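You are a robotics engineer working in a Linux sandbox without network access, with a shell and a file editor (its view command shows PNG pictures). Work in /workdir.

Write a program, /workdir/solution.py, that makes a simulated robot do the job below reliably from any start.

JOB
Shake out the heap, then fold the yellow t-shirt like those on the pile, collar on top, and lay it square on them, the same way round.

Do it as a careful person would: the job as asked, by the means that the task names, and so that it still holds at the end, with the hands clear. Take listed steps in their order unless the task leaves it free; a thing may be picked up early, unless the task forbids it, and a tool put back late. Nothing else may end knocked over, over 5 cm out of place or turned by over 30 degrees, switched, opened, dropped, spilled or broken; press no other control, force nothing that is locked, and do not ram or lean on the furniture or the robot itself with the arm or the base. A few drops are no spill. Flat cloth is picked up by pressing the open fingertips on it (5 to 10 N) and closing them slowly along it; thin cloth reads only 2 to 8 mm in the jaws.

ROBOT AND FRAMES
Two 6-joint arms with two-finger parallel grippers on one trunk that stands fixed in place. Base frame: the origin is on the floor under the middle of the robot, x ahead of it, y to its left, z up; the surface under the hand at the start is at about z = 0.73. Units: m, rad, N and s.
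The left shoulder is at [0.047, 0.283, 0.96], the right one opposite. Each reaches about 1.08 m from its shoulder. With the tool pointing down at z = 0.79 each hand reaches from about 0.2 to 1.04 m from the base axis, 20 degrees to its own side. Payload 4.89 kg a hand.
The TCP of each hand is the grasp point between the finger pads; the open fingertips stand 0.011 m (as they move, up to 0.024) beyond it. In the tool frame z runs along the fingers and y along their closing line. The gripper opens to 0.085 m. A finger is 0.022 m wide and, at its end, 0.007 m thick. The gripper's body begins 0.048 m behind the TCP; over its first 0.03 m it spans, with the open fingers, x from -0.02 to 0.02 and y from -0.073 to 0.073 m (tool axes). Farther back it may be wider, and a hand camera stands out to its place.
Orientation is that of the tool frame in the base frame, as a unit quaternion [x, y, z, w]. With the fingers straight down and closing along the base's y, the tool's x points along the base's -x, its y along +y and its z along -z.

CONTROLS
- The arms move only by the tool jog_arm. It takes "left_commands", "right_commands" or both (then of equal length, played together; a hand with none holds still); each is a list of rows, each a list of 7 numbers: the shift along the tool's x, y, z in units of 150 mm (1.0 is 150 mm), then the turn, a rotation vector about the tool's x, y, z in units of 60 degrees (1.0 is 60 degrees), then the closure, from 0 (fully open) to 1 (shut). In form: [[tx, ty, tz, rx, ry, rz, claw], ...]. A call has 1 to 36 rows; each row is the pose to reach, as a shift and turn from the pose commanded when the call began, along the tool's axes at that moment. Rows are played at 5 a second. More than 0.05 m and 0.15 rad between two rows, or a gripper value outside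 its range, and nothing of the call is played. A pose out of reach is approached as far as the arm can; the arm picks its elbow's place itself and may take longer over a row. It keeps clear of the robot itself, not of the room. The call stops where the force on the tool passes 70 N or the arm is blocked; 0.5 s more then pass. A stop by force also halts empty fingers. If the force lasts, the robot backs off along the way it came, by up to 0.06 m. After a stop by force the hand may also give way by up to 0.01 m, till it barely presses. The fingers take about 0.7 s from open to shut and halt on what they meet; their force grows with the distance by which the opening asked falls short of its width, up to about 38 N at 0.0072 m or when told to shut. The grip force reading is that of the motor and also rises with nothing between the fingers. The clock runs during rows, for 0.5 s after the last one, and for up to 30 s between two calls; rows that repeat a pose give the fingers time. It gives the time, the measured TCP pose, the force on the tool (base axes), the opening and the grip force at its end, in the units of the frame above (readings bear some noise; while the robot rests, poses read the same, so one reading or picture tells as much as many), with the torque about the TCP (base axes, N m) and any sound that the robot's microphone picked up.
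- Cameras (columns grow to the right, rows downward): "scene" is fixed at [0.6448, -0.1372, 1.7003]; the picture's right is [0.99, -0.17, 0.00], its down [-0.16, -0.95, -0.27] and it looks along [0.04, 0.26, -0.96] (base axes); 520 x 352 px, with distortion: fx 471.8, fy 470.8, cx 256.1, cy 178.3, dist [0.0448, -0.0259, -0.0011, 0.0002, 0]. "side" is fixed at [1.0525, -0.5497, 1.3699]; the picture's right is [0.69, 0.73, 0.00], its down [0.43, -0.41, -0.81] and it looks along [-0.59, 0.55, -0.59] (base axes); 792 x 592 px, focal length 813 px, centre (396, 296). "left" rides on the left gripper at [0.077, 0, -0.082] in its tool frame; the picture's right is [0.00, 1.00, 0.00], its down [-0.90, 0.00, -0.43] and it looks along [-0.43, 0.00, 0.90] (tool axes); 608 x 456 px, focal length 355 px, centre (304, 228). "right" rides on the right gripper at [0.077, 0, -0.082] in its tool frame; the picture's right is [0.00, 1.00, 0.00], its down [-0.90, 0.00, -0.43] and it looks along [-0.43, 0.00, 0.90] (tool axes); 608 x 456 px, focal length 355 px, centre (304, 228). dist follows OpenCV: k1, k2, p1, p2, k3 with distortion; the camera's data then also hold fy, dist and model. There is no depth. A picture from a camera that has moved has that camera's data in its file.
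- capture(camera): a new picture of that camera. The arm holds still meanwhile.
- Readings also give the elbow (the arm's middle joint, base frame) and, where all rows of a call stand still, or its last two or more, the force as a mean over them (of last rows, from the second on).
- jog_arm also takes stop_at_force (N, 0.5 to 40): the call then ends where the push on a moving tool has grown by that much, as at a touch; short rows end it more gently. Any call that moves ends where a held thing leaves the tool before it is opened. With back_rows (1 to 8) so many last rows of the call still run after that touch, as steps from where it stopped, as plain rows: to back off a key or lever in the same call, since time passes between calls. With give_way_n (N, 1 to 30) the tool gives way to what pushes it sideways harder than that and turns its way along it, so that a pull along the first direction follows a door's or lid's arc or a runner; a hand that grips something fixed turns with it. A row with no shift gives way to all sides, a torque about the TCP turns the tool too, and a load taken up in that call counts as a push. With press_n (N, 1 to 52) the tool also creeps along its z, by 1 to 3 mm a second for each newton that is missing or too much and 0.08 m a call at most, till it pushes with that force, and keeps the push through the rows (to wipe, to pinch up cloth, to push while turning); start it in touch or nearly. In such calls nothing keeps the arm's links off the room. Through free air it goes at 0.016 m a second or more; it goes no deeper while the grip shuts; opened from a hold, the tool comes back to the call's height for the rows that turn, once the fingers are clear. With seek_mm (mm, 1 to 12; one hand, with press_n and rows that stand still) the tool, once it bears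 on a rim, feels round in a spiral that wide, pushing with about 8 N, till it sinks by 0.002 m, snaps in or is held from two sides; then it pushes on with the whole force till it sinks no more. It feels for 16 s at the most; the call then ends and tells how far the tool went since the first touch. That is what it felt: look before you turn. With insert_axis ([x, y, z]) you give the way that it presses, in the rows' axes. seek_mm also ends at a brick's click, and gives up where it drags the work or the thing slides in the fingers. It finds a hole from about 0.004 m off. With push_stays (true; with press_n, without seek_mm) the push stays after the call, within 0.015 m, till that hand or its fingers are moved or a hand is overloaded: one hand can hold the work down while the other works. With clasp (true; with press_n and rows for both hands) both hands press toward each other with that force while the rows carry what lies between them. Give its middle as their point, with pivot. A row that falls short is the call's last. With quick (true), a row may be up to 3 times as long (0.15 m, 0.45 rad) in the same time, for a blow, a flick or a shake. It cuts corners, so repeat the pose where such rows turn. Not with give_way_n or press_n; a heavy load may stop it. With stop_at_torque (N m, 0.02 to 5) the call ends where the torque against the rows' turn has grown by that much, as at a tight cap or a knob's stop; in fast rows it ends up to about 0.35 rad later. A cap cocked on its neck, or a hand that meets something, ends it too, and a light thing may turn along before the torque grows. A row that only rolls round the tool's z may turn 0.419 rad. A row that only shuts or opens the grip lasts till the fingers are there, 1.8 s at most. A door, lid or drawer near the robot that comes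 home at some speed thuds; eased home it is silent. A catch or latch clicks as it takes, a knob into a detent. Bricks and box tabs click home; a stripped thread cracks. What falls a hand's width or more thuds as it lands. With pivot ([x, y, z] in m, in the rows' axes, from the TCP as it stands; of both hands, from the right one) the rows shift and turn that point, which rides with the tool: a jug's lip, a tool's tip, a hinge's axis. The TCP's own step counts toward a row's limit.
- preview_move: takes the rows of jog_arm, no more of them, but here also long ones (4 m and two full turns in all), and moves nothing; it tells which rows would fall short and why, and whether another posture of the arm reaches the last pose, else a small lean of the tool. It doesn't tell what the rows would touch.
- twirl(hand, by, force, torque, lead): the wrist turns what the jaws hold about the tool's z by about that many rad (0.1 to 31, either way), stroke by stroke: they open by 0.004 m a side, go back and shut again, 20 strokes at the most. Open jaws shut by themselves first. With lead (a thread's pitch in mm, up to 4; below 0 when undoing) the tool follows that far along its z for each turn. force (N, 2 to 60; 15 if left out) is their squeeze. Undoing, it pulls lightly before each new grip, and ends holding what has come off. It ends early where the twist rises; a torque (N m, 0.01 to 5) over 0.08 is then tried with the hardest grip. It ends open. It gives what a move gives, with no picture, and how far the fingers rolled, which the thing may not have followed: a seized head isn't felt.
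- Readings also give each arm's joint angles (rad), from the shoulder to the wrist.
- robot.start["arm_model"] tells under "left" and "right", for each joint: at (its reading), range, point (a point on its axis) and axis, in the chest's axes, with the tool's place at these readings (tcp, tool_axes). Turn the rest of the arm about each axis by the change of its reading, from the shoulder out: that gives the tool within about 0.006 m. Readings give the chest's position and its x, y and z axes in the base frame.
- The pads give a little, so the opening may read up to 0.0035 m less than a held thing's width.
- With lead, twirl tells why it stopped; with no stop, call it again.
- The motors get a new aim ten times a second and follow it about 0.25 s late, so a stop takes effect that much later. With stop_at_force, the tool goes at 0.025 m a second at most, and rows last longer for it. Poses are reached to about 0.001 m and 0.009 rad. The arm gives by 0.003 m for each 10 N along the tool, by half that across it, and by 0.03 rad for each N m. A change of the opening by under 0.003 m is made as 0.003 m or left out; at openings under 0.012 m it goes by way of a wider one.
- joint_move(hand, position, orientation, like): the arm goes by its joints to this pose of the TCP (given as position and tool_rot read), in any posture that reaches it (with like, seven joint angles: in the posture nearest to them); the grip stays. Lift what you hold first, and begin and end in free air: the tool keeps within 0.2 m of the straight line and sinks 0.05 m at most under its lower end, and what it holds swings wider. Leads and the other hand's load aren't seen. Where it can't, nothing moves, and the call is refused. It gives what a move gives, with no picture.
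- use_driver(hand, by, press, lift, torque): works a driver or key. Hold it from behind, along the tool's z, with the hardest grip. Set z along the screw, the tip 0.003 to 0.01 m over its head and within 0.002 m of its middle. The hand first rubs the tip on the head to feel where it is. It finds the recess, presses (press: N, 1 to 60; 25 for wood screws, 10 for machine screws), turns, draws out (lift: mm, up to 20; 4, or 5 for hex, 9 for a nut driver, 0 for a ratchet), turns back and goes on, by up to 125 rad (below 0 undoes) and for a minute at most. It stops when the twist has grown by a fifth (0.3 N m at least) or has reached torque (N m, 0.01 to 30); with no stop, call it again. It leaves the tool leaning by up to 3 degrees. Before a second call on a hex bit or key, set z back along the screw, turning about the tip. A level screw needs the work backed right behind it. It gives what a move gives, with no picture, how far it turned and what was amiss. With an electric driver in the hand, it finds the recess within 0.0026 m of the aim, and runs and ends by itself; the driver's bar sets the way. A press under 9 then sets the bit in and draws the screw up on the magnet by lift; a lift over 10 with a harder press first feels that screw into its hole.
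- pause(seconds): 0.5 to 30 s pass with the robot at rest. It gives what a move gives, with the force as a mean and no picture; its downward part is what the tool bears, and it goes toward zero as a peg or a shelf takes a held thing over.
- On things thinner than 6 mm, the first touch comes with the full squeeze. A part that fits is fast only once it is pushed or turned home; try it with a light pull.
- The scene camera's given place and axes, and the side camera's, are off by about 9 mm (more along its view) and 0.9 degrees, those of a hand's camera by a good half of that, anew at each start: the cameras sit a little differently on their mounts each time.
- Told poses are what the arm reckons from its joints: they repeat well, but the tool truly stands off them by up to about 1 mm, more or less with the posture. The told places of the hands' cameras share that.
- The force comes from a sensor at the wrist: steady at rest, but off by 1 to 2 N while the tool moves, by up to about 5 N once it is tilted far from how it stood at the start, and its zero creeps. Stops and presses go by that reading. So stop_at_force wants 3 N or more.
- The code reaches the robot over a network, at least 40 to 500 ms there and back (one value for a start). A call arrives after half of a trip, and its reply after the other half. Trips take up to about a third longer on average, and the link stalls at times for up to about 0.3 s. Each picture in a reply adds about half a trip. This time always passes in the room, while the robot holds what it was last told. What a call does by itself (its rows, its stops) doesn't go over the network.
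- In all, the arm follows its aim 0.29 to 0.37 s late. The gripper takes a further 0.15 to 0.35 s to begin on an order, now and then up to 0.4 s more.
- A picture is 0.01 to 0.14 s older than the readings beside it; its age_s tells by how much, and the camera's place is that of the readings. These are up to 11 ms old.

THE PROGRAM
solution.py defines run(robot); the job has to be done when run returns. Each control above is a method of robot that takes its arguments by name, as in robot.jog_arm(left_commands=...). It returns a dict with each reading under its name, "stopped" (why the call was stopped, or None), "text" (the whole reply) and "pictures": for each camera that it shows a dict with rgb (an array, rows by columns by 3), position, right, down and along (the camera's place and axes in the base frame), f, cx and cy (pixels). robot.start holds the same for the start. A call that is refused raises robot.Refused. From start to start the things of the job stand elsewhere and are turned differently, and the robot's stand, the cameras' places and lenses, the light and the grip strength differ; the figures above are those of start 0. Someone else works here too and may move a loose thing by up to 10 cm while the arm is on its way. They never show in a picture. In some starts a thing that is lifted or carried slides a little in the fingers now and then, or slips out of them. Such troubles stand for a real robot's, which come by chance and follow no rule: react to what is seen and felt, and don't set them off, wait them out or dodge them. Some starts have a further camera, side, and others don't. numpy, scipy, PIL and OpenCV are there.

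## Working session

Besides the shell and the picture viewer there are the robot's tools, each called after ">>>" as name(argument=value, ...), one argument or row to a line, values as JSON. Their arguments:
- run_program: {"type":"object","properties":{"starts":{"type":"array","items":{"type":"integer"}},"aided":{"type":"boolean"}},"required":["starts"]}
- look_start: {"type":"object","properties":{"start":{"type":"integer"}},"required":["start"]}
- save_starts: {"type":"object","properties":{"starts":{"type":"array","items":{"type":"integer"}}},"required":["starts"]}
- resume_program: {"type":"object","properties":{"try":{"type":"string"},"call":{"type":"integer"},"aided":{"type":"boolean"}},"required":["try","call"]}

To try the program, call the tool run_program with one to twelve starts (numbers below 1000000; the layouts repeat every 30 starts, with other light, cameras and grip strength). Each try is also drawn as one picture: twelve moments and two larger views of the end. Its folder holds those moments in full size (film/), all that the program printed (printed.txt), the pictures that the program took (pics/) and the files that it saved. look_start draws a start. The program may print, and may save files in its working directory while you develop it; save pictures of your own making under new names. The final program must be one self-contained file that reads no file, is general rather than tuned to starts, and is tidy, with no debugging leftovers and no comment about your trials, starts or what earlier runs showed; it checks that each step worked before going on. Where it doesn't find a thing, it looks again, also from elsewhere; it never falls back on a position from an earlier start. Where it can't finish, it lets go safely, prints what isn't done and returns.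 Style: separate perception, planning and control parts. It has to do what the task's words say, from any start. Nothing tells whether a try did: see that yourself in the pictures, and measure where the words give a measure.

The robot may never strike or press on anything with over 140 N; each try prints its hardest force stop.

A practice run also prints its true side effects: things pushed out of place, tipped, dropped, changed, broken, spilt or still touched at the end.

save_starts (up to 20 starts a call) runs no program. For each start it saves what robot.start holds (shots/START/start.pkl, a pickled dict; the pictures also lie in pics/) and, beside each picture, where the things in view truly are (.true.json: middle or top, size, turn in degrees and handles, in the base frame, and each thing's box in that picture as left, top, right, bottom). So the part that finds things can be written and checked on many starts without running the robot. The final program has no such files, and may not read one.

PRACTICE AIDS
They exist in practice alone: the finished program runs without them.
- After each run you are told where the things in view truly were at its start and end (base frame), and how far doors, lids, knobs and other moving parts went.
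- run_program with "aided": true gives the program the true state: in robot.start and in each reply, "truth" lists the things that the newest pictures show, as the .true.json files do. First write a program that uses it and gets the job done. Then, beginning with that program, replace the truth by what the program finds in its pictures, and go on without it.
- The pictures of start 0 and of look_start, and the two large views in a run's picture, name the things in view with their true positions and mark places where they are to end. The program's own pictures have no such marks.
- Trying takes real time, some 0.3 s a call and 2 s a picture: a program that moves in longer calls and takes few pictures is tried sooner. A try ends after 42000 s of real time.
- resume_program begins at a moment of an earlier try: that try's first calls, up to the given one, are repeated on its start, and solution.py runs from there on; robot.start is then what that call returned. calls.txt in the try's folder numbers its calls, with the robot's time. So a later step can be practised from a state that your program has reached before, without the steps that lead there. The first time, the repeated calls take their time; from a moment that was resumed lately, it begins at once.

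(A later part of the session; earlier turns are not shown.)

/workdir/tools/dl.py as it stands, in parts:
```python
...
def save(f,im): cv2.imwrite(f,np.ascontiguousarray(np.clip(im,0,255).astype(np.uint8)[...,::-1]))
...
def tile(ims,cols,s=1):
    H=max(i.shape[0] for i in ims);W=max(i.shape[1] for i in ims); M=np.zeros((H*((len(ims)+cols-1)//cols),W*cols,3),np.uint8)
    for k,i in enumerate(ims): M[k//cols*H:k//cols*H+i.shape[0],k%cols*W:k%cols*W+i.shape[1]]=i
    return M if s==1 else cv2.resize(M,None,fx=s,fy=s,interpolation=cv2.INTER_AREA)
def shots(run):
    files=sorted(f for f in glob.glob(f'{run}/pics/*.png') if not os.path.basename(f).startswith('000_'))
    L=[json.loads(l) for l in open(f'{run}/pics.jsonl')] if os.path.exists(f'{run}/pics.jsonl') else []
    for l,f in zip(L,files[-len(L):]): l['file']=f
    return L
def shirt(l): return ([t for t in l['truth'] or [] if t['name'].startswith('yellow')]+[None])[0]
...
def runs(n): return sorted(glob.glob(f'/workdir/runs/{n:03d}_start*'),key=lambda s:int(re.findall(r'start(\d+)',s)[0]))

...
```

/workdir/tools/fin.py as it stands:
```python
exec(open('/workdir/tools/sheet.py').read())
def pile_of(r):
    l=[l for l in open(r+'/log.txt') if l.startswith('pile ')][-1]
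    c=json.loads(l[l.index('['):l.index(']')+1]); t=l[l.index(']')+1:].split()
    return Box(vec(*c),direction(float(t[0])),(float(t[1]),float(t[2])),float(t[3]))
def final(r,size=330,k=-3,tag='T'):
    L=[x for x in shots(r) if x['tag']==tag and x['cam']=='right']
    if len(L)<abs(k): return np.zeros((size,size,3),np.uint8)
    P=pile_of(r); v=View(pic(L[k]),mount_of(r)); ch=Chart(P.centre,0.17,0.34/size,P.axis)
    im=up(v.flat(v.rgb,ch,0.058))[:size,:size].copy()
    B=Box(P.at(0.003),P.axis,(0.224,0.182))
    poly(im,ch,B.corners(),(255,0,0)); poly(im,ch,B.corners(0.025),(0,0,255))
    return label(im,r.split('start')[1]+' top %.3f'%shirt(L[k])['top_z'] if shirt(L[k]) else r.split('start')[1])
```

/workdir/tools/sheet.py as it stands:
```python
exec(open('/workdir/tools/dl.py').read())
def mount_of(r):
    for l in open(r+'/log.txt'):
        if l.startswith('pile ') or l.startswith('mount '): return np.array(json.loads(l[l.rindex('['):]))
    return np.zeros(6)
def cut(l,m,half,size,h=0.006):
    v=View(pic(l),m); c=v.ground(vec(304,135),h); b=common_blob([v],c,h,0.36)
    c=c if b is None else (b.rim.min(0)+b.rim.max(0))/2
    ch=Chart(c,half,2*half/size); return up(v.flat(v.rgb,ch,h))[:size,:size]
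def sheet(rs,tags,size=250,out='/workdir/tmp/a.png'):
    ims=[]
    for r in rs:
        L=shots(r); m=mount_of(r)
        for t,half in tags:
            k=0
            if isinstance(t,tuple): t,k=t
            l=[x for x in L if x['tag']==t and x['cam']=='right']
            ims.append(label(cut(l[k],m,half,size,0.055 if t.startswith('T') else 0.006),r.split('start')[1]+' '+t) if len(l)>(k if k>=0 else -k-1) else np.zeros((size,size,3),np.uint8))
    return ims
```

View /workdir/tmp/a.png

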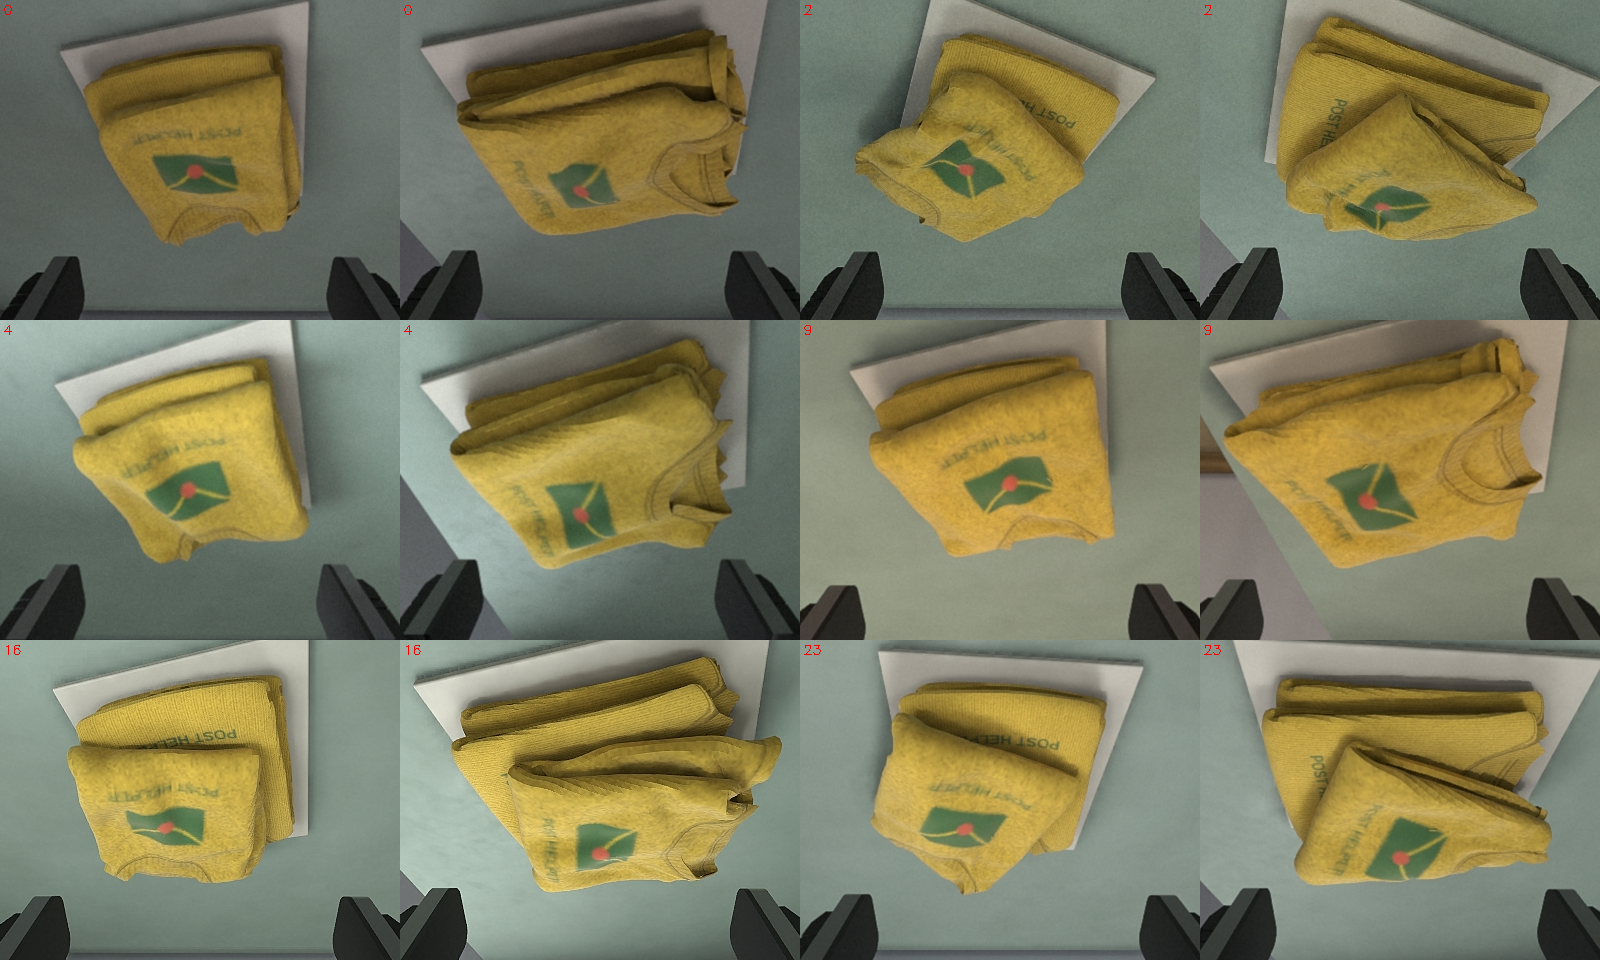

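```bash
cd /workdir; cat > tmp/v.py <<'E'
exec(open('/workdir/tools/fin.py').read())
ims=[]
for r in runs(13):
    L=shots(r)
    print(r[-7:],[ (l['tag'],(shirt(l) or {}).get('top_z')) for l in L[9:]])
    l=[x for x in L if x['tag']=='S1'][0]
    ims+=sheet([r],[('S1',0.26)],300)
save('/workdir/tmp/a.png',tile(ims,4))
print(json.dumps(shirt(shots(runs(13)[0])[14])))
E
python3 tmp/v.py
```

```text
_start0 [('S2', None), ('F1', None), ('F2', None), ('X', None), ('X', None), ('X', None), ('T', None), ('T', None), ('T', None), ('T', None), ('T', None)]
_start1 [('S2', None), ('F1', None), ('F2', None), ('X', None), ('X', None), ('X', None), ('T', None), ('T', None), ('T', None), ('T', None), ('T', None)]
_start2 [('S2', None), ('F1', None), ('F2', None), ('X', None), ('X', None), ('X', None), ('T', None), ('T', None), ('T', None), ('T', None), ('T', None)]
_start4 [('S2', None), ('F1', None), ('F2', None), ('X', None), ('X', None), ('X', None), ('T', None), ('T', None), ('T', None), ('T', None), ('T', None)]
_start6 [('S2', None), ('F1', None), ('F2', None), ('X', None), ('X', None), ('X', None), ('T', None), ('T', None), ('T', None), ('T', None), ('T', None)]
_start9 [('S2', None), ('F1', None), ('F2', None), ('X', None), ('X', None), ('X', None), ('T', None), ('T', None), ('T', None), ('T', None), ('T', None)]
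start11 [('S2', None), ('F1', None), ('F2', None), ('X', None), ('X', None), ('X', None), ('T', None), ('T', None), ('T', None), ('T', None), ('T', None)]
start14 [('S2', None), ('F1', None), ('F2', None), ('X', None), ('X', None), ('X', None), ('T', None), ('T', None), ('T', None), ('T', None), ('T', None)]
start16 [('S2', None), ('F1', None), ('F2', None), ('X', None), ('X', None), ('X', None), ('T', None), ('T', None), ('T', None), ('T', None), ('T', None)]
start18 [('S2', None), ('F1', None), ('F2', None), ('X', None), ('X', None), ('X', None), ('T', None), ('T', None), ('T', None), ('T', None), ('T', None)]
start19 [('S2', None), ('F1', None), ('F2', None), ('X', None), ('X', None), ('X', None), ('T', None), ('T', None), ('T', None), ('T', None), ('T', None)]
start23 [('S2', None), ('F1', None), ('F2', None), ('X', None), ('X', None), ('X', None), ('T', None), ('T', None), ('T', None), ('T', None), ('T', None)]
null
```

View /workdir/tmp/a.png

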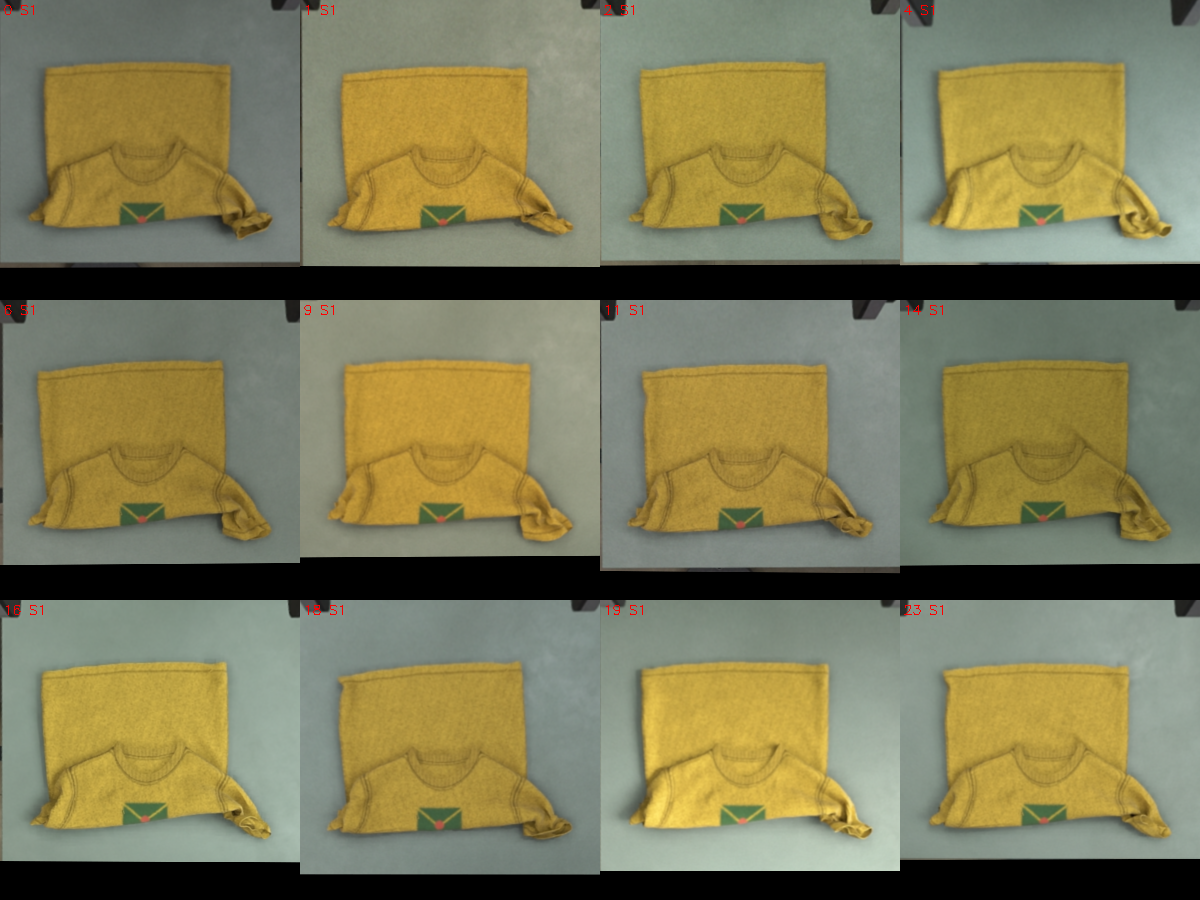

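```bash
cd /workdir; ls; ls src tools tmp; wc -l src/*.py solution.py
```

```text
dev
pics
runs
shots
solution.py
src
start0
tmp
tools
src:
a_geom.py
b_see.py
b_see2.py
c_arm.py
d_plan.py
dev.py
e_control.py
x_fold.py
x_survey.py

tmp:
a.png
b.png
feas.py
feas2.py
fit.py
left.png
log.txt
pics.jsonl
right.png
scene.png
side.png
sol010.py
t.py
v.py

tools:
build.sh
dl.py
fake.py
fin.py
lib.py
mont.py
sheet.py
synth.py
  100 src/a_geom.py
  116 src/b_see.py
  194 src/b_see2.py
  177 src/c_arm.py
  178 src/d_plan.py
   34 src/dev.py
   65 src/e_control.py
  131 src/x_fold.py
   29 src/x_survey.py
  995 solution.py
 2019 total
```

```bash
cd /workdir; cat src/a_geom.py src/dev.py src/b_see.py
```

```text
"""Shakes out a heaped T-shirt, folds it and lays it on the pile of folded ones."""
import itertools
import math

import cv2
import numpy as np
from scipy import ndimage
from scipy.optimize import least_squares
from scipy.spatial.transform import Rotation

SIDES = ("left", "right")
OUTWARD = {"left": 1.0, "right": -1.0}
TABLE = 0.73
WIDE_OPEN = 0.085


class Trouble(Exception):
    """A step cannot be done or did not work."""


# ---------------------------------------------------------------- geometry
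#
# A hand's pose is a row of eight numbers: the place of the fingertips (x, y, height of their
# lowest point over the table), yaw, pitch about the closing line, roll, the gap between the
# open fingers, and whether they are shut.

X, Y, H, YAW, PITCH, ROLL, GAP, SHUT = range(8)
FINGERS_DOWN = np.diag([-1.0, 1.0, -1.0])


def vec(*values):
    return np.array(values, float)


def length(v):
    return np.linalg.norm(v, axis=-1)


def unit(v):
    return v / np.maximum(length(v), 1e-9)[..., None]


def heading(v):
    return math.atan2(v[1], v[0])


def direction(angle):
    return vec(math.cos(angle), math.sin(angle))


def left_of(v):
    return vec(-v[1], v[0])


def wrap(angle):
    return (angle + math.pi) % (2 * math.pi) - math.pi


def pose(xy, height, yaw=0.0, pitch=0.0, roll=0.0, gap=WIDE_OPEN, shut=False):
    return vec(xy[0], xy[1], height, yaw, pitch, roll, gap, shut)


def tip_offset(rot, gap):
    """From the TCP to the place that a pose names."""
    ahead = 0.024 - 0.057 * (1 - np.sqrt(1 - ((gap / 2 - 0.006) / 0.057) ** 2))
    offset = rot[..., 2] * np.asarray(ahead)[..., None]
    offset[..., 2] -= TABLE + 0.011 * abs(rot[..., 2, 0]) + (gap / 2 + 0.007) * abs(rot[..., 2, 1])
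    return offset


def frames(poses):
    """TCP positions and tool rotations of poses."""
    angles = poses[..., [YAW, ROLL, PITCH]] * vec(1, 1, -1)
    rot = Rotation.from_euler("ZXY", angles.reshape(-1, 3)).as_matrix() @ FINGERS_DOWN
    rot = rot.reshape(poses.shape[:-1] + (3, 3))
    return poses[..., :3] - tip_offset(rot, poses[..., GAP]), rot


def pose_of(tcp, rot, like):
    """The pose of a measured tool frame, with the grip and the full turns of `like`."""
    yaw, roll, pitch = Rotation.from_matrix(rot @ FINGERS_DOWN).as_euler("ZXY")
    place = tcp + tip_offset(rot, like[GAP])
    return vec(*place, like[YAW] + wrap(yaw - like[YAW]), -pitch, roll, like[GAP], like[SHUT])


def subdivide(ways, step, turn):
    """Fills in poses so that no hand shifts or turns by more than this between two of them."""
    out = {side: [way[0]] for side, way in ways.items()}
    for i in range(1, len(next(iter(ways.values())))):
        legs = {side: way[i] - way[i - 1] for side, way in ways.items()}
        turns = [length(leg[YAW:GAP]) for leg in legs.values()]
        shifts = [length(leg[:YAW]) for leg in legs.values()]
        count = max(1, math.ceil(max(max(shifts) / step, max(turns) / turn) - 1e-6))
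        for side, leg in legs.items():
            for k in range(1, count + 1):
                between = ways[side][i - 1] + leg * k / count
                between[SHUT] = ways[side][i][SHUT]
                out[side].append(between)
    return {side: np.array(way) for side, way in out.items()}


import json, time, pickle, os
IDS = {5654: 0, 6040: 1, 5521: 2, 6331: 3, 6543: 4, 5426: 5, 6374: 6, 6185: 7, 5497: 8, 6056: 9, 6564: 10, 6791: 11, 6858: 12, 5162: 13, 6817: 14, 5617: 15, 6449: 16, 6005: 17, 5604: 18, 5408: 19, 5510: 20, 5704: 21, 5434: 22, 6013: 23, 6452: 24, 5969: 25, 5997: 26, 6542: 27, 4992: 28, 6894: 29}
DEV = dict(calls=0, t=time.time(), truth=None, tag="", pics=0)
def start_id(robot):
    x = robot.start["left_position"][0] * 1e4
    return IDS[min(IDS, key=lambda k: abs(k - x))]
def log(*a):
    with open("log.txt", "a") as f:
        print(*[np.round(v, 4).tolist() if isinstance(v, (np.ndarray, float)) else v for v in a], file=f)
def log_tag(tag):
    DEV["tag"] = tag
def log_move(h, part):
    DEV["calls"] += 1
    r = h.reading
    notes = sorted({l for l in r["text"].split("\n") if not l.startswith(("left_", "right_", "clock", "chest", "left joints", "right joints"))})
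    log("#%d t=%.1f %s %d rows %.0fs" % (DEV["calls"], r["clock"], DEV["tag"], len(next(iter(part.values()))), time.time() - DEV["t"]),
        *["%s%s f%s o%.4f" % (s[0], np.round(h.measured(s, w[-1])[:6], 3).tolist(), np.round(h.force(s), 0).tolist(), h.opening(s)) for s, w in part.items()], *notes)
    DEV["t"] = time.time()
def log_picture(r, cam, rd={}):
    DEV["calls"] += 1
    DEV["pics"] += 1
    DEV["truth"] = r.get("truth")
    t = [x for x in r.get("truth") or [] if x["name"].startswith("yellow")]
    log("#%d PIC %d %s %s" % (DEV["calls"], DEV["pics"], cam, DEV["tag"]), json.dumps({k: t[0][k] for k in ("own_corners", "neck", "lies_open", "top_z") if k in t[0]}) if t else "")
    with open("pics.jsonl", "a") as f:
        print(json.dumps(dict(call=DEV["calls"], cam=cam, tag=DEV["tag"], truth=r.get("truth"), tcp=list(rd.get(cam + "_position", [])), rot=list(rd.get(cam + "_tool_rot", [])))), file=f)
def log_shot(robot, cam):
    try:
        log_picture(robot.capture(camera=cam), cam)
    except robot.Refused:
        pass
def true(name):
    return [x for x in DEV["truth"] if x["name"].startswith(name)]

# ---------------------------------------------------------------- perception: pictures

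class Chart:
    """A square raster on a level plane; rows run along `axis`, columns to the left of it."""

    def __init__(self, centre, half, cell=0.002, axis=(1.0, 0.0)):
        self.centre, self.cell = np.asarray(centre[:2], float), cell
        self.axes = np.array([axis, left_of(axis)], float)
        self.middle = round(half / cell)
        self.points = self.place(np.moveaxis(np.indices((2 * self.middle + 1,) * 2), 0, -1))

    def place(self, cells):
        return self.centre + (cells - self.middle) * self.cell @ self.axes

    def cell_of(self, xy):
        return (xy - self.centre) @ self.axes.T / self.cell + self.middle


class View:
    """A picture of a hand's camera, with the camera's place corrected by `mount`."""

    def __init__(self, picture, mount=np.zeros(6)):
        self.picture = picture
        self.rgb = cv2.GaussianBlur(picture["rgb"].astype(np.float32), (0, 0), 0.7)
        self.focal, self.middle = picture["f"], vec(picture["cx"], picture["cy"])
        self.remount(mount)
        red, green, blue = np.moveaxis(self.rgb, -1, 0)
        light = red + green + blue
        yellowness = (np.minimum(red, green) - blue) / (light + 12)
        self.yellow = (yellowness > 0.16) & (green > 0.66 * red)

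    def remount(self, mount):
        told = np.array([self.picture[name] for name in ("right", "down", "along")], float)
        self.position = self.picture["position"] + mount[:3] @ told
        self.axes = Rotation.from_rotvec(mount[3:]).as_matrix().T @ told

    def project(self, points):
        seen = (points - self.position) @ self.axes.T
        return self.middle + self.focal * seen[..., :2] / np.maximum(seen[..., 2:], 1e-3)

    def pixels(self, xy, height):
        return self.project(np.concatenate([xy, np.full(xy.shape[:-1] + (1,), TABLE + height)], -1))

    def fingers(self):
        """Where the hand's own open fingers may hide the table."""
        tcp, rot = self.picture["tool"]
        mask = np.zeros(self.yellow.shape, np.uint8)
        for side in (-1, 1):
            for box in (((-0.011, 0.011), (0.042, 0.05), (-0.03, 0.011)),
                        ((-0.02, 0.02), (0.035, 0.075), (-0.07, -0.022))):
                corners = tcp + (np.array(list(itertools.product(*box))) * vec(1, side, 1)) @ rot.T
                cv2.fillConvexPoly(mask, cv2.convexHull(self.project(corners).astype(np.int32)), 1)
        return grow(mask, 10) & ~self.yellow

    def ground(self, pixels, height):
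        ray = (pixels - self.middle) / self.focal @ self.axes[:2] + self.axes[2]
        return self.position[:2] + ray[..., :2] * (TABLE + height - self.position[2]) / ray[..., 2:]

    def flat(self, image, chart, height):
        """The image as it would lie on the chart, at this height over the table."""
        where = np.clip(self.pixels(chart.points, height), -9, 9999).astype(np.float32)
        laid = cv2.remap(image.astype(np.float32), where, None, cv2.INTER_LINEAR)
        return laid > 0.5 if image.dtype == bool else laid


def disc(radius):
    return cv2.getStructuringElement(cv2.MORPH_ELLIPSE, (2 * radius + 1,) * 2)


def grow(mask, radius):
    return cv2.dilate(mask.astype(np.uint8), disc(radius)) > 0


def shrink(mask, radius):
    return cv2.erode(mask.astype(np.uint8), disc(radius)) > 0


def parts(mask, least=1):
    """The connected parts of a mask, the largest first."""
    labels, _ = ndimage.label(mask)
    sizes = np.bincount(labels.ravel())[1:]
    return (labels == i + 1 for i in np.argsort(-sizes) if sizes[i] >= least)


def largest_parts(mask, count=1):
    return sum(itertools.islice(parts(mask), count), np.zeros(mask.shape, int)) > 0


def outline(mask, chart):
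    contours, _ = cv2.findContours(mask.astype(np.uint8), cv2.RETR_EXTERNAL, cv2.CHAIN_APPROX_NONE)
    return chart.place(max(contours, key=len)[:, 0, ::-1].astype(float))


class Blob:
    """A patch of yellow cloth, laid out on a chart."""

    def __init__(self, mask, chart, whole=True):
        self.mask, self.chart, self.whole = mask, chart, whole
        self.points = chart.points[mask]
        self.centre = self.points.mean(0)
        self.area = len(self.points) * chart.cell ** 2
        self.rim = outline(mask, chart)
        _, (first, second), angle = cv2.minAreaRect((self.rim * 1000).astype(np.float32))
        self.axis = direction(math.radians(angle + (90 if second > first else 0)))
        self.length, self.width = max(first, second) / 1000, min(first, second) / 1000
        self.fill = self.area / max(self.length * self.width, 1e-6)


def yellow_blobs(view, chart, height):
    seen = view.flat(~view.fingers(), chart, height)
    cloth = grow(shrink(view.flat(view.yellow, chart, height), 1), 1)
    cloth = ndimage.binary_fill_holes(cloth)
    return [Blob(part, chart, not (grow(part, 2) & ~seen).any())
            for part in parts(cloth, 0.004 / chart.cell ** 2)]
```

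```bash
cd /workdir; cat src/b_see2.py
```

```text
# ---------------------------------------------------------------- perception: the pile and the table

class Box:
    """A rectangle on the table: middle, direction of its length, length, width and height."""

    def __init__(self, centre, axis, size, height=0.0):
        self.centre, self.axis, self.height = centre, axis, height
        self.length, self.width = size
        self.across = left_of(axis)

    def at(self, along, across=0.0):
        return self.centre + along * self.axis + across * self.across

    def local(self, points):
        return (points - self.centre) @ np.array([self.axis, self.across]).T

    def corners(self, margin=0.0):
        return np.array([self.at(a * (self.length / 2 + margin), b * (self.width / 2 + margin))
                         for a, b in ((1, 1), (1, -1), (-1, -1), (-1, 1))])


def tint(rgb):
    """Red against green and blue, whatever the light's strength."""
    return np.ascontiguousarray(rgb[..., 0] / (rgb.sum(-1) + 10), np.float32)


def track_pattern(views, xy, height):
    """Finds the pattern that the first view shows round xy in each view; gives pixels and scores."""
    small, large = Chart(xy, 0.05, 0.001), Chart(xy, 0.085, 0.001)
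    pattern = tint(views[0].flat(views[0].rgb, small, height))
    pixels, scores = [], []
    for view in views:
        match = cv2.matchTemplate(tint(view.flat(view.rgb, large, height)), pattern, cv2.TM_CCOEFF_NORMED)
        peak = match > match.max() - 0.03
        cell = vec(*ndimage.center_of_mass((match - match.max() + 0.03) * peak))
        pixels.append(view.pixels(large.place(cell + small.middle), height))
        scores.append(match.max())
    return np.array(pixels), np.array(scores)


def calibrate(views, xy, height):
    """From views of the pile's top: the camera's error on its mount, the top's height, the misfit."""
    mount, spread = np.zeros(6), vec(0.005, 0.005, 0.005, 0.008, 0.008, 0.008)

    def misfit(guess):
        for view in views:
            view.remount(guess[:6])
        seen = np.array([view.project(guess[6:]) for view in views])
        return np.concatenate([(seen - pixels)[scores > 0.6].ravel() / 0.4, guess[:6] / spread])

    for _ in range(3):
        pixels, scores = track_pattern(views, xy, height)
        fit = least_squares(misfit, vec(*mount, *xy, TABLE + height), x_scale=0.01)
        worst = 0.4 * abs(misfit(fit.x)[:-6]).max() if (scores > 0.6).sum() >= 4 else math.inf
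        mount, xy, height = fit.x[:6], fit.x[6:8], float(np.clip(fit.x[8] - TABLE, 0, 0.2))
    return mount, height, worst


def straight_sides(rim, axis):
    """The rectangle through the middle stretches of an outline's sides, its length along about `axis`."""
    box = Box(rim.mean(0), axis, (0, 0))
    for _ in range(3):
        local = box.local(rim)
        low, high = local.min(0), local.max(0)
        local -= (low + high) / 2
        tilts, edges = [], np.zeros((2, 2))
        for normal, (end, sign) in itertools.product((0, 1), enumerate((-1, 1))):
            middle = abs(local[:, 1 - normal]) < 0.36 * (high - low)[1 - normal]
            side = local[middle & (sign * local[:, normal] > 0)]
            edges[normal, end] = sign * np.percentile(sign * side[:, normal], 60 if normal else 80)
            tilts.append(np.polyfit(side[:, 1 - normal], side[:, normal], 1)[0] * (1 if normal else -1))
        turn = math.atan(np.dot(tilts, (0.15, 0.15, 0.35, 0.35)))
        centre = box.at(*((low + high) / 2 + edges.mean(1)))
        box = Box(centre, direction(heading(box.axis) + turn), edges[:, 1] - edges[:, 0])
    return box


def seam_strength(view, centre, axis, height):
    """How much stitching shows on the yellow cloth in a collar-sized field."""
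    chart = Chart(centre, 0.05, 0.001, axis)
    shade = np.log(view.flat(view.rgb, chart, height)[..., 1] + 5)
    cloth = shrink(view.flat(view.yellow, chart, height), 6) & (abs(np.arange(101) - 50) < 18)[:, None]
    grooves = cv2.GaussianBlur(shade, (0, 0), 5) - cv2.GaussianBlur(shade, (0, 0), 1.2)
    return float(np.percentile(grooves[cloth], 95)) if cloth.sum() > 300 else 0.0


def collar_first(box, view):
    """The box turned so that its axis points to the end where the collar shows."""
    ends = [seam_strength(view, box.at(sign * (box.length / 2 - 0.02)), box.axis, box.height) for sign in (1, -1)]
    log("seams", np.array(ends))
    return Box(box.centre, box.axis * (1 if ends[0] >= ends[1] else -1), (box.length, box.width), box.height)


def common_blob(views, xy, height, half=0.3, cell=0.002):
    """The cloth round xy on which all views agree, or None."""
    chart = Chart(xy, half, cell)
    cloth, unseen = np.ones(chart.points.shape[:2], bool), np.ones(chart.points.shape[:2], bool)
    for view in views:
        seen = view.flat(~view.fingers(), chart, height)
        cloth &= view.flat(view.yellow, chart, height) | ~seen
        unseen &= ~seen
    cloth = ndimage.binary_fill_holes(grow(shrink(cloth & ~unseen, 1), 1))
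    blobs = [Blob(part, chart, not (grow(part, 2) & unseen).any()) for part in parts(cloth, 0.004 / cell ** 2)]
    return min(blobs, key=lambda blob: length(blob.centre - xy), default=None)


def pile_top(views, xy, height):
    """The top of the pile, with its axis toward the collar; None if it is not in full view."""
    blob = common_blob(views, xy, height - 0.008, 0.25, 0.001)
    if blob is None or not blob.whole or blob.fill < 0.84:
        return None
    box = straight_sides(blob.rim, blob.axis)
    box.height = height
    return collar_first(box, views[0])


def table_top(views, beside):
    """The outline of the surface that has the colour found round the box `beside`."""
    chart = Chart((0.7, -0.3), 0.9, 0.005)
    gap = (abs(beside.local(chart.points)) - vec(beside.length, beside.width) / 2).max(-1)
    top = np.zeros(gap.shape, bool)
    for view in views:
        rgb, seen = view.flat(view.rgb, chart, 0), view.flat(~view.fingers(), chart, 0)
        hue = rgb / (rgb.sum(-1, keepdims=True) + 1)
        known = seen & (shrink(top, 4) | ((gap > 0.06) & (gap < 0.1))) & ~view.flat(view.yellow, chart, 0)
        if known.sum() > 50:
            top |= seen & (length(hue - np.median(hue[known], 0)) < 0.017)
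    top = grow(largest_parts(shrink(top, 3)), 3)
    return cv2.convexHull(outline(top, chart).astype(np.float32))[:, 0]


# ---------------------------------------------------------------- perception: the shirt

def farthest_ends(blob):
    """The two corners of a heap that lie farthest apart, each with the way into the cloth from it."""
    hull = cv2.convexHull(blob.rim.astype(np.float32))[:, 0].astype(float)
    apart = length(hull[:, None] - hull)
    tips = hull[list(np.unravel_index(apart.argmax(), apart.shape))]
    return [(tip, unit(blob.points[length(blob.points - tip) < 0.04].mean(0) - tip)) for tip in tips]


def find_hem(blob, outward):
    """The ends of the straight edge that faces about this way, its left one first; or None."""
    best = None
    for angle in np.radians(np.arange(-40, 41, 1.0)):
        normal = direction(heading(outward) + angle)
        depth = blob.rim @ normal
        edge = blob.rim[depth > depth.max() - 0.012]
        if best is None or len(edge) > len(best[0]):
            best = (edge, normal)
    edge, normal = best
    slope = np.polyfit(edge @ left_of(normal), edge @ normal, 1)[0]
    hem = Box(edge.mean(0), direction(heading(normal) - math.atan(slope)), (0, 0))
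    rim = hem.local(blob.rim)
    near = rim[rim[:, 0] > -0.035]
    ends = []
    for sign in (1, -1):
        across = np.percentile(sign * near[:, 1], 97) * sign
        ends.append(hem.at(np.percentile(near[abs(near[:, 1] - across) < 0.035, 0], 90), across))
    return np.array(ends) if 0.26 < length(ends[0] - ends[1]) < 0.38 else None


def extent(box, blob, along, sign, band=0.012):
    """How far the cloth reaches to one side of the box's axis, at this place along it."""
    points = box.local(blob.rim)
    across = sign * points[abs(points[:, 0] - along) < band, 1]
    return float(np.median(across[across > across.max() - 0.03])) if len(across) else 0.0


def spread_shirt(blob, hem):
    """The body of a shirt that lies open, as a box whose axis runs from the hem to the collar."""
    foot, width = hem.mean(0), length(hem[0] - hem[1])
    box = Box(foot, left_of(unit(hem[0] - hem[1])), (0, 0))
    top = np.percentile(box.local(blob.rim)[:, 0], 96)
    stations = np.array([0.04, 0.1, 0.16, top - 0.04, top - 0.025])
    middles = [(extent(box, blob, u, 1, 0.004) - extent(box, blob, u, -1, 0.004)) / 2 for u in stations]
    slope, offset = np.polyfit(stations, middles, 1)
    return Box(box.at(top / 2, offset + slope * top / 2), direction(heading(box.axis) + math.atan(slope)), (top, width))


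def follow(box, old_rim, blob):
    """The box moved as these outline points have to move to lie on the blob's outline."""
    local = box.local(old_rim)
    for _ in range(15):
        points = box.centre + local @ np.array([box.axis, box.across])
        gaps = length(points[:, None] - blob.rim)
        good = gaps.min(1) <= np.percentile(gaps.min(1), 85)
        a, b = local[good], blob.rim[gaps.argmin(1)[good]]
        (c, s), (t, d) = (a - a.mean(0)).T @ (b - b.mean(0))
        axis = unit(vec(c + d, s - t))
        box = Box(b.mean(0) - a.mean(0) @ np.array([axis, left_of(axis)]), axis, (box.length, box.width))
    return box
```

```bash
cd /workdir; cat src/c_arm.py src/e_control.py
```

```text
# ---------------------------------------------------------------- planning: the arms' postures

UPPER_ARM, FOREARM = 0.425, 0.392
LINK_RADII = vec(0.06, 0.045, 0.042, 0.042, 0.043, 0.02, 0.016, 0.022)
ARM_GAP = 0.04


def skeleton(side, poses):
    """The links as line pieces (start, end), and how far the poses stay inside the arm's limits."""
    tcp, rot = frames(poses)
    x, y, z = rot[..., 0], rot[..., 1], rot[..., 2]
    up = vec(0, 0, 1)
    shoulder = vec(0.06, 0.42 * OUTWARD[side], 0.96)
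    hand_joint = tcp - 0.242 * z
    offset = hand_joint - shoulder
    radius = np.maximum(length(offset[..., :2]), 0.135)
    swing = np.arctan2(offset[..., 1], offset[..., 0]) + OUTWARD[side] * np.arcsin(0.134 / radius)
    ahead = np.stack([np.cos(swing), np.sin(swing), 0 * swing], -1)
    left = np.cross(up, ahead)
    inner = -OUTWARD[side] * left
    axis = np.cross(z, left)
    clear_of_singularity = length(axis)
    axis = unit(axis)
    wrist_outer = hand_joint - 0.1 * axis
    wrist = wrist_outer - 0.127 * inner
    out, rise = ((wrist - shoulder) * ahead).sum(-1), wrist[..., 2] - shoulder[2]
    span = np.maximum(np.hypot(out, rise), 1e-6)
    bend = np.clip((UPPER_ARM ** 2 + span ** 2 - FOREARM ** 2) / (2 * UPPER_ARM * span), -1, 1)
    lift = (np.arctan2(rise, out) + np.arccos(bend))[..., None]
    elbow = shoulder + UPPER_ARM * (np.cos(lift) * ahead + np.sin(lift) * up)
    links = [(elbow + 0.16 * inner, elbow), (elbow, wrist), (wrist - 0.02 * inner, wrist_outer),
             (wrist_outer - 0.02 * axis, hand_joint), (hand_joint - 0.025 * z, tcp - 0.085 * z),
             (tcp - 0.075 * z - 0.055 * y, tcp - 0.075 * z + 0.055 * y),
             (tcp - 0.05 * z, tcp + 0.012 * z),
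             (tcp - 0.1 * z + 0.04 * x, tcp - 0.095 * z + 0.08 * x)]
    starts, ends = (np.stack([link[i] for link in links], -2) for i in (0, 1))
    last_joint = np.arctan2((np.cross(-axis, x) * z).sum(-1), (-axis * x).sum(-1))
    last_joint += 2 * math.pi * np.round((swing - poses[..., YAW] - last_joint) / (2 * math.pi))
    over_table = np.minimum(starts[..., 2], ends[..., 2]) - LINK_RADII - TABLE
    limits = [0.805 - span, span - 0.22, radius - 0.2, 0.2 * (2.95 - abs(last_joint)),
              0.2 * (clear_of_singularity - 0.35), np.delete(over_table, 6, -1).min(-1) - 0.004]
    return starts, ends, np.min(limits, 0)


def arm_gap(left, right):
    """The least distance between the two arms' links, less the gap that they are to keep."""
    a, b = left[0][..., :, None, :], right[0][..., None, :, :]
    da, db, r = left[1][..., :, None, :] - a, right[1][..., None, :, :] - b, a - b
    aa, bb, ab = (da * da).sum(-1), (db * db).sum(-1), (da * db).sum(-1)
    ar, br = (da * r).sum(-1), (db * r).sum(-1)
    s = np.clip((ab * br - ar * bb) / np.maximum(aa * bb - ab * ab, 1e-12), 0, 1)
    t = np.clip((ab * s + br) / bb, 0, 1)
    s = np.clip((ab * t - ar) / aa, 0, 1)
    gaps = length(r + s[..., None] * da - t[..., None] * db) - LINK_RADII[:, None] - LINK_RADII
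    return gaps.min((-1, -2)) - ARM_GAP


def leeway(ways):
    """By how much (m) both arms keep inside their limits and clear of each other along these ways."""
    fine = subdivide(ways, 0.05, 0.2)
    left, right = (skeleton(side, fine[side][1:]) for side in SIDES)
    return min(left[2].min(), right[2].min(), arm_gap(left, right).min())


def parked(side, y=0.0):
    """A waiting pose out of the way of work that goes on round this y."""
    out = OUTWARD[side]
    return pose((0.5, out * max(0.3, out * y + 0.5)), 0.28, -out * 0.6, 0.1, gap=0.05)


def plan_travel(now, goals):
    """Ways for both empty hands to their goals: together or, where they would meet, in turn."""
    goals = {**now, **goals}
    rest = {side: parked(side, (now[side][Y] + goals[side][Y]) / 2) for side in SIDES}
    middles = [[]] + [[{**now, side: goals[side]}] for side in SIDES]
    for side, other in (SIDES, SIDES[::-1]):
        middles.append([{side: rest[side], other: goals[other]}])
        middles.append([{**now, side: rest[side]}, {side: rest[side], other: goals[other]}])
    middles.append([rest])
    options = []
    for middle in middles:
        ways = {side: np.array([stop[side] for stop in [now, *middle, goals]]) for side in SIDES}
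        options.append((leeway(ways), ways))
        at_ends = min(leeway({s: w[[i, i]] for s, w in ways.items()}) for i in (0, -1))
        if options[-1][0] >= min(0.0, at_ends - 0.003):
            break
    margin, ways = max(options, key=lambda option: option[0])
    if margin < -0.025:
        raise Trouble("the arms have no clear way")
    return {side: way[1:] for side, way in ways.items()}


PITCHES = np.arange(-1.2, 1.21, 0.15)


def posture_options(side, way):
    """The way with the hand facing either way round, at every pitch; and each pose's price."""
    for half_turns in (-2, -1, 0, 1, 2):
        sign = -1.0 if half_turns % 2 else 1.0
        poses = np.repeat(way[:, None], len(PITCHES), 1)
        poses[..., YAW] += half_turns * math.pi
        poses[..., ROLL] *= sign
        poses[..., PITCH] = PITCHES
        links = skeleton(side, poses)
        if abs(poses[..., YAW]).max() < 4.5 and links[2].max(1).min() > -0.04:
            yield poses, links, (PITCHES - sign * way[:, PITCH, None]) ** 2 + shortfall_price(links[2])


def shortfall_price(margin):
    return 12 * np.maximum(0.02 - margin, 0) + 300 * np.maximum(-margin, 0)


def cheapest_chain(prices, steps, weights):
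    """The cheapest sequence of states, given each one's price and the weighted price of changing."""
    total, links = prices[0], []
    for price, weight in zip(prices[1:], weights):
        arriving = total[:, None] + weight * steps
        links.append(arriving.argmin(0))
        total = arriving.min(0) + price
    chain = [int(total.argmin())]
    for link in reversed(links):
        chain.append(int(link[chain[-1]]))
    return total.min(), np.array(chain[::-1])


def plan_postures(ways, now):
    """Chooses how each hand faces and pitches along its way; gives the price and the ways."""
    ways = subdivide(ways, 0.08, 0.3)
    count = np.arange(len(next(iter(ways.values()))))
    weights = 0.3 / (0.001 + np.max([length(np.diff(way[:, :YAW], axis=0)) for way in ways.values()], 0))
    change = (PITCHES[:, None] - PITCHES) ** 2
    best = (math.inf, None)
    for options in itertools.product(*(list(posture_options(s, w)) for s, w in ways.items())):
        if len(options) == 1:
            price, chain = cheapest_chain(options[0][2], change, weights)
            chains = [chain]
        else:
            (_, first, first_price), (_, second, second_price) = options
            gaps = arm_gap([part[:, :, None] for part in first], [part[:, None] for part in second])
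            prices = first_price[:, :, None] + second_price[:, None] + shortfall_price(gaps)
            steps = change[:, None, :, None] + change[None, :, None, :]
            price, chain = cheapest_chain(prices.reshape(len(count), -1), steps.reshape(prices[0].size, -1), weights)
            chains = divmod(chain, len(PITCHES))
        chosen = {side: option[0][count, chain] for side, option, chain in zip(ways, options, chains)}
        price += sum(0.1 * abs(way[0, YAW] - now[side][YAW]) for side, way in chosen.items())
        if price < best[0]:
            best = (price, chosen)
    return best


def plan_hands(ways, now, sides=SIDES):
    """Shares one or two ways out among the hands; gives the price and a way for each hand used."""
    ways = [np.array(way) for way in ways]
    for way in ways:
        way[:, YAW] = np.unwrap(way[:, YAW])
    price, plan = min((plan_postures(dict(zip(order, ways)), now) for order in itertools.permutations(sides, len(ways))),
                      key=lambda option: option[0])
    if plan is None:
        raise Trouble("the cloth is out of reach")
    return price, plan


def camera_pose(xy, distance, yaw, pitch, up=0.26, aside=0.0):
    """The pose in which a hand's camera has xy this far off, and so far up and right in its picture."""
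    aimed = pose((0, 0), 0, yaw, pitch)
    tcp, rot = frames(aimed)
    sight = rot @ unit(vec(-0.43, 0, 0.9) + up * vec(0.9, 0, 0.43) + vec(0, aside, 0))
    aimed[:YAW] = vec(*xy, TABLE) - distance * sight - tcp - rot @ vec(0.077, 0, -0.082)
    return aimed


def plan_look(xy, distance, yaws=(0.0,), pitch=-0.15, up=0.18, aside=0.0):
    """The right hand's pose to look at xy, leaning no more than its reach demands."""
    options = np.array([camera_pose(xy, distance, yaw, pitch + lean, up, aside)
                        for lean in sorted(np.arange(-0.8, 0.9, 0.05), key=abs) for yaw in yaws])
    return options[np.minimum(skeleton("right", options)[2], 0.01).argmax()]

# ---------------------------------------------------------------- control

class Hands:
    """Plays ways of poses on the robot and keeps track of where the hands are."""

    def __init__(self, robot):
        self.robot = robot
        self.reading = robot.start
        self.now = {}
        for side in SIDES:
            holding = self.opening(side) < 0.01
            self.now[side] = self.measured(side, pose((0, 0), 0, gap=0.03 if holding else WIDE_OPEN, shut=holding))

    def opening(self, side):
        return self.reading[side + "_opening"]

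    def force(self, side):
        return vec(*self.reading[side + "_contact_force"])

    def measured(self, side, like):
        rot = Rotation.from_quat(self.reading[side + "_tool_rot"]).as_matrix()
        return pose_of(vec(*self.reading[side + "_position"]), rot, like)

    def commands(self, side, way):
        (start, *tcps), (turned, *rots) = frames(np.array([self.now[side], *way]))
        return [[*map(float, turned.T @ (tcp - start) / 0.15),
                 *map(float, Rotation.from_matrix(turned.T @ rot).as_rotvec() / (math.pi / 3)),
                 float(np.clip(1 - (1 - row[SHUT]) * row[GAP] / WIDE_OPEN, 0, 1))]
                for tcp, rot, row in zip(tcps, rots, way)]

    def play(self, ways, step=0.044, **options):
        """Moves the hands along their ways; tells whether they got to the end."""
        ways = {side: np.array([self.now[side], *way]) for side, way in ways.items()}
        rows = {side: way[1:] for side, way in subdivide(ways, step, 0.13).items()}
        for first in range(0, len(next(iter(rows.values()))), 36):
            part = {side: way[first:first + 36] for side, way in rows.items()}
            commands = {side + "_commands": self.commands(side, way) for side, way in part.items()}
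            self.reading = self.robot.jog_arm(**commands, **options)
            log_move(self, part)
            cut_short = bool(self.reading["stopped"]) or "hand out of reach" in self.reading["text"]
            for side, way in part.items():
                self.now[side] = way[-1].copy()
                actual = self.measured(side, way[-1])
                free = not way[-1, SHUT] and way[-1, H] > 0.09
                if cut_short or (free and length(actual[:YAW] - way[-1, :YAW]) > 0.002):
                    self.now[side] = actual
                if cut_short:
                    self.now[side][SHUT] = self.opening(side) < 0.014
            if cut_short:
                return False
        return True

    def travel(self, goals):
        """Takes the empty hands through free air to these poses."""
        for _ in range(3):
            if self.play(plan_travel(self.now, goals)):
                return
        raise Trouble("an arm does not get where it should")

    def picture(self, camera="right"):
        reply = self.robot.capture(camera=camera)
        log_picture(reply, camera, self.reading)
        return {**reply["pictures"][camera], "tool": frames(self.measured(camera, self.now[camera]))}
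```

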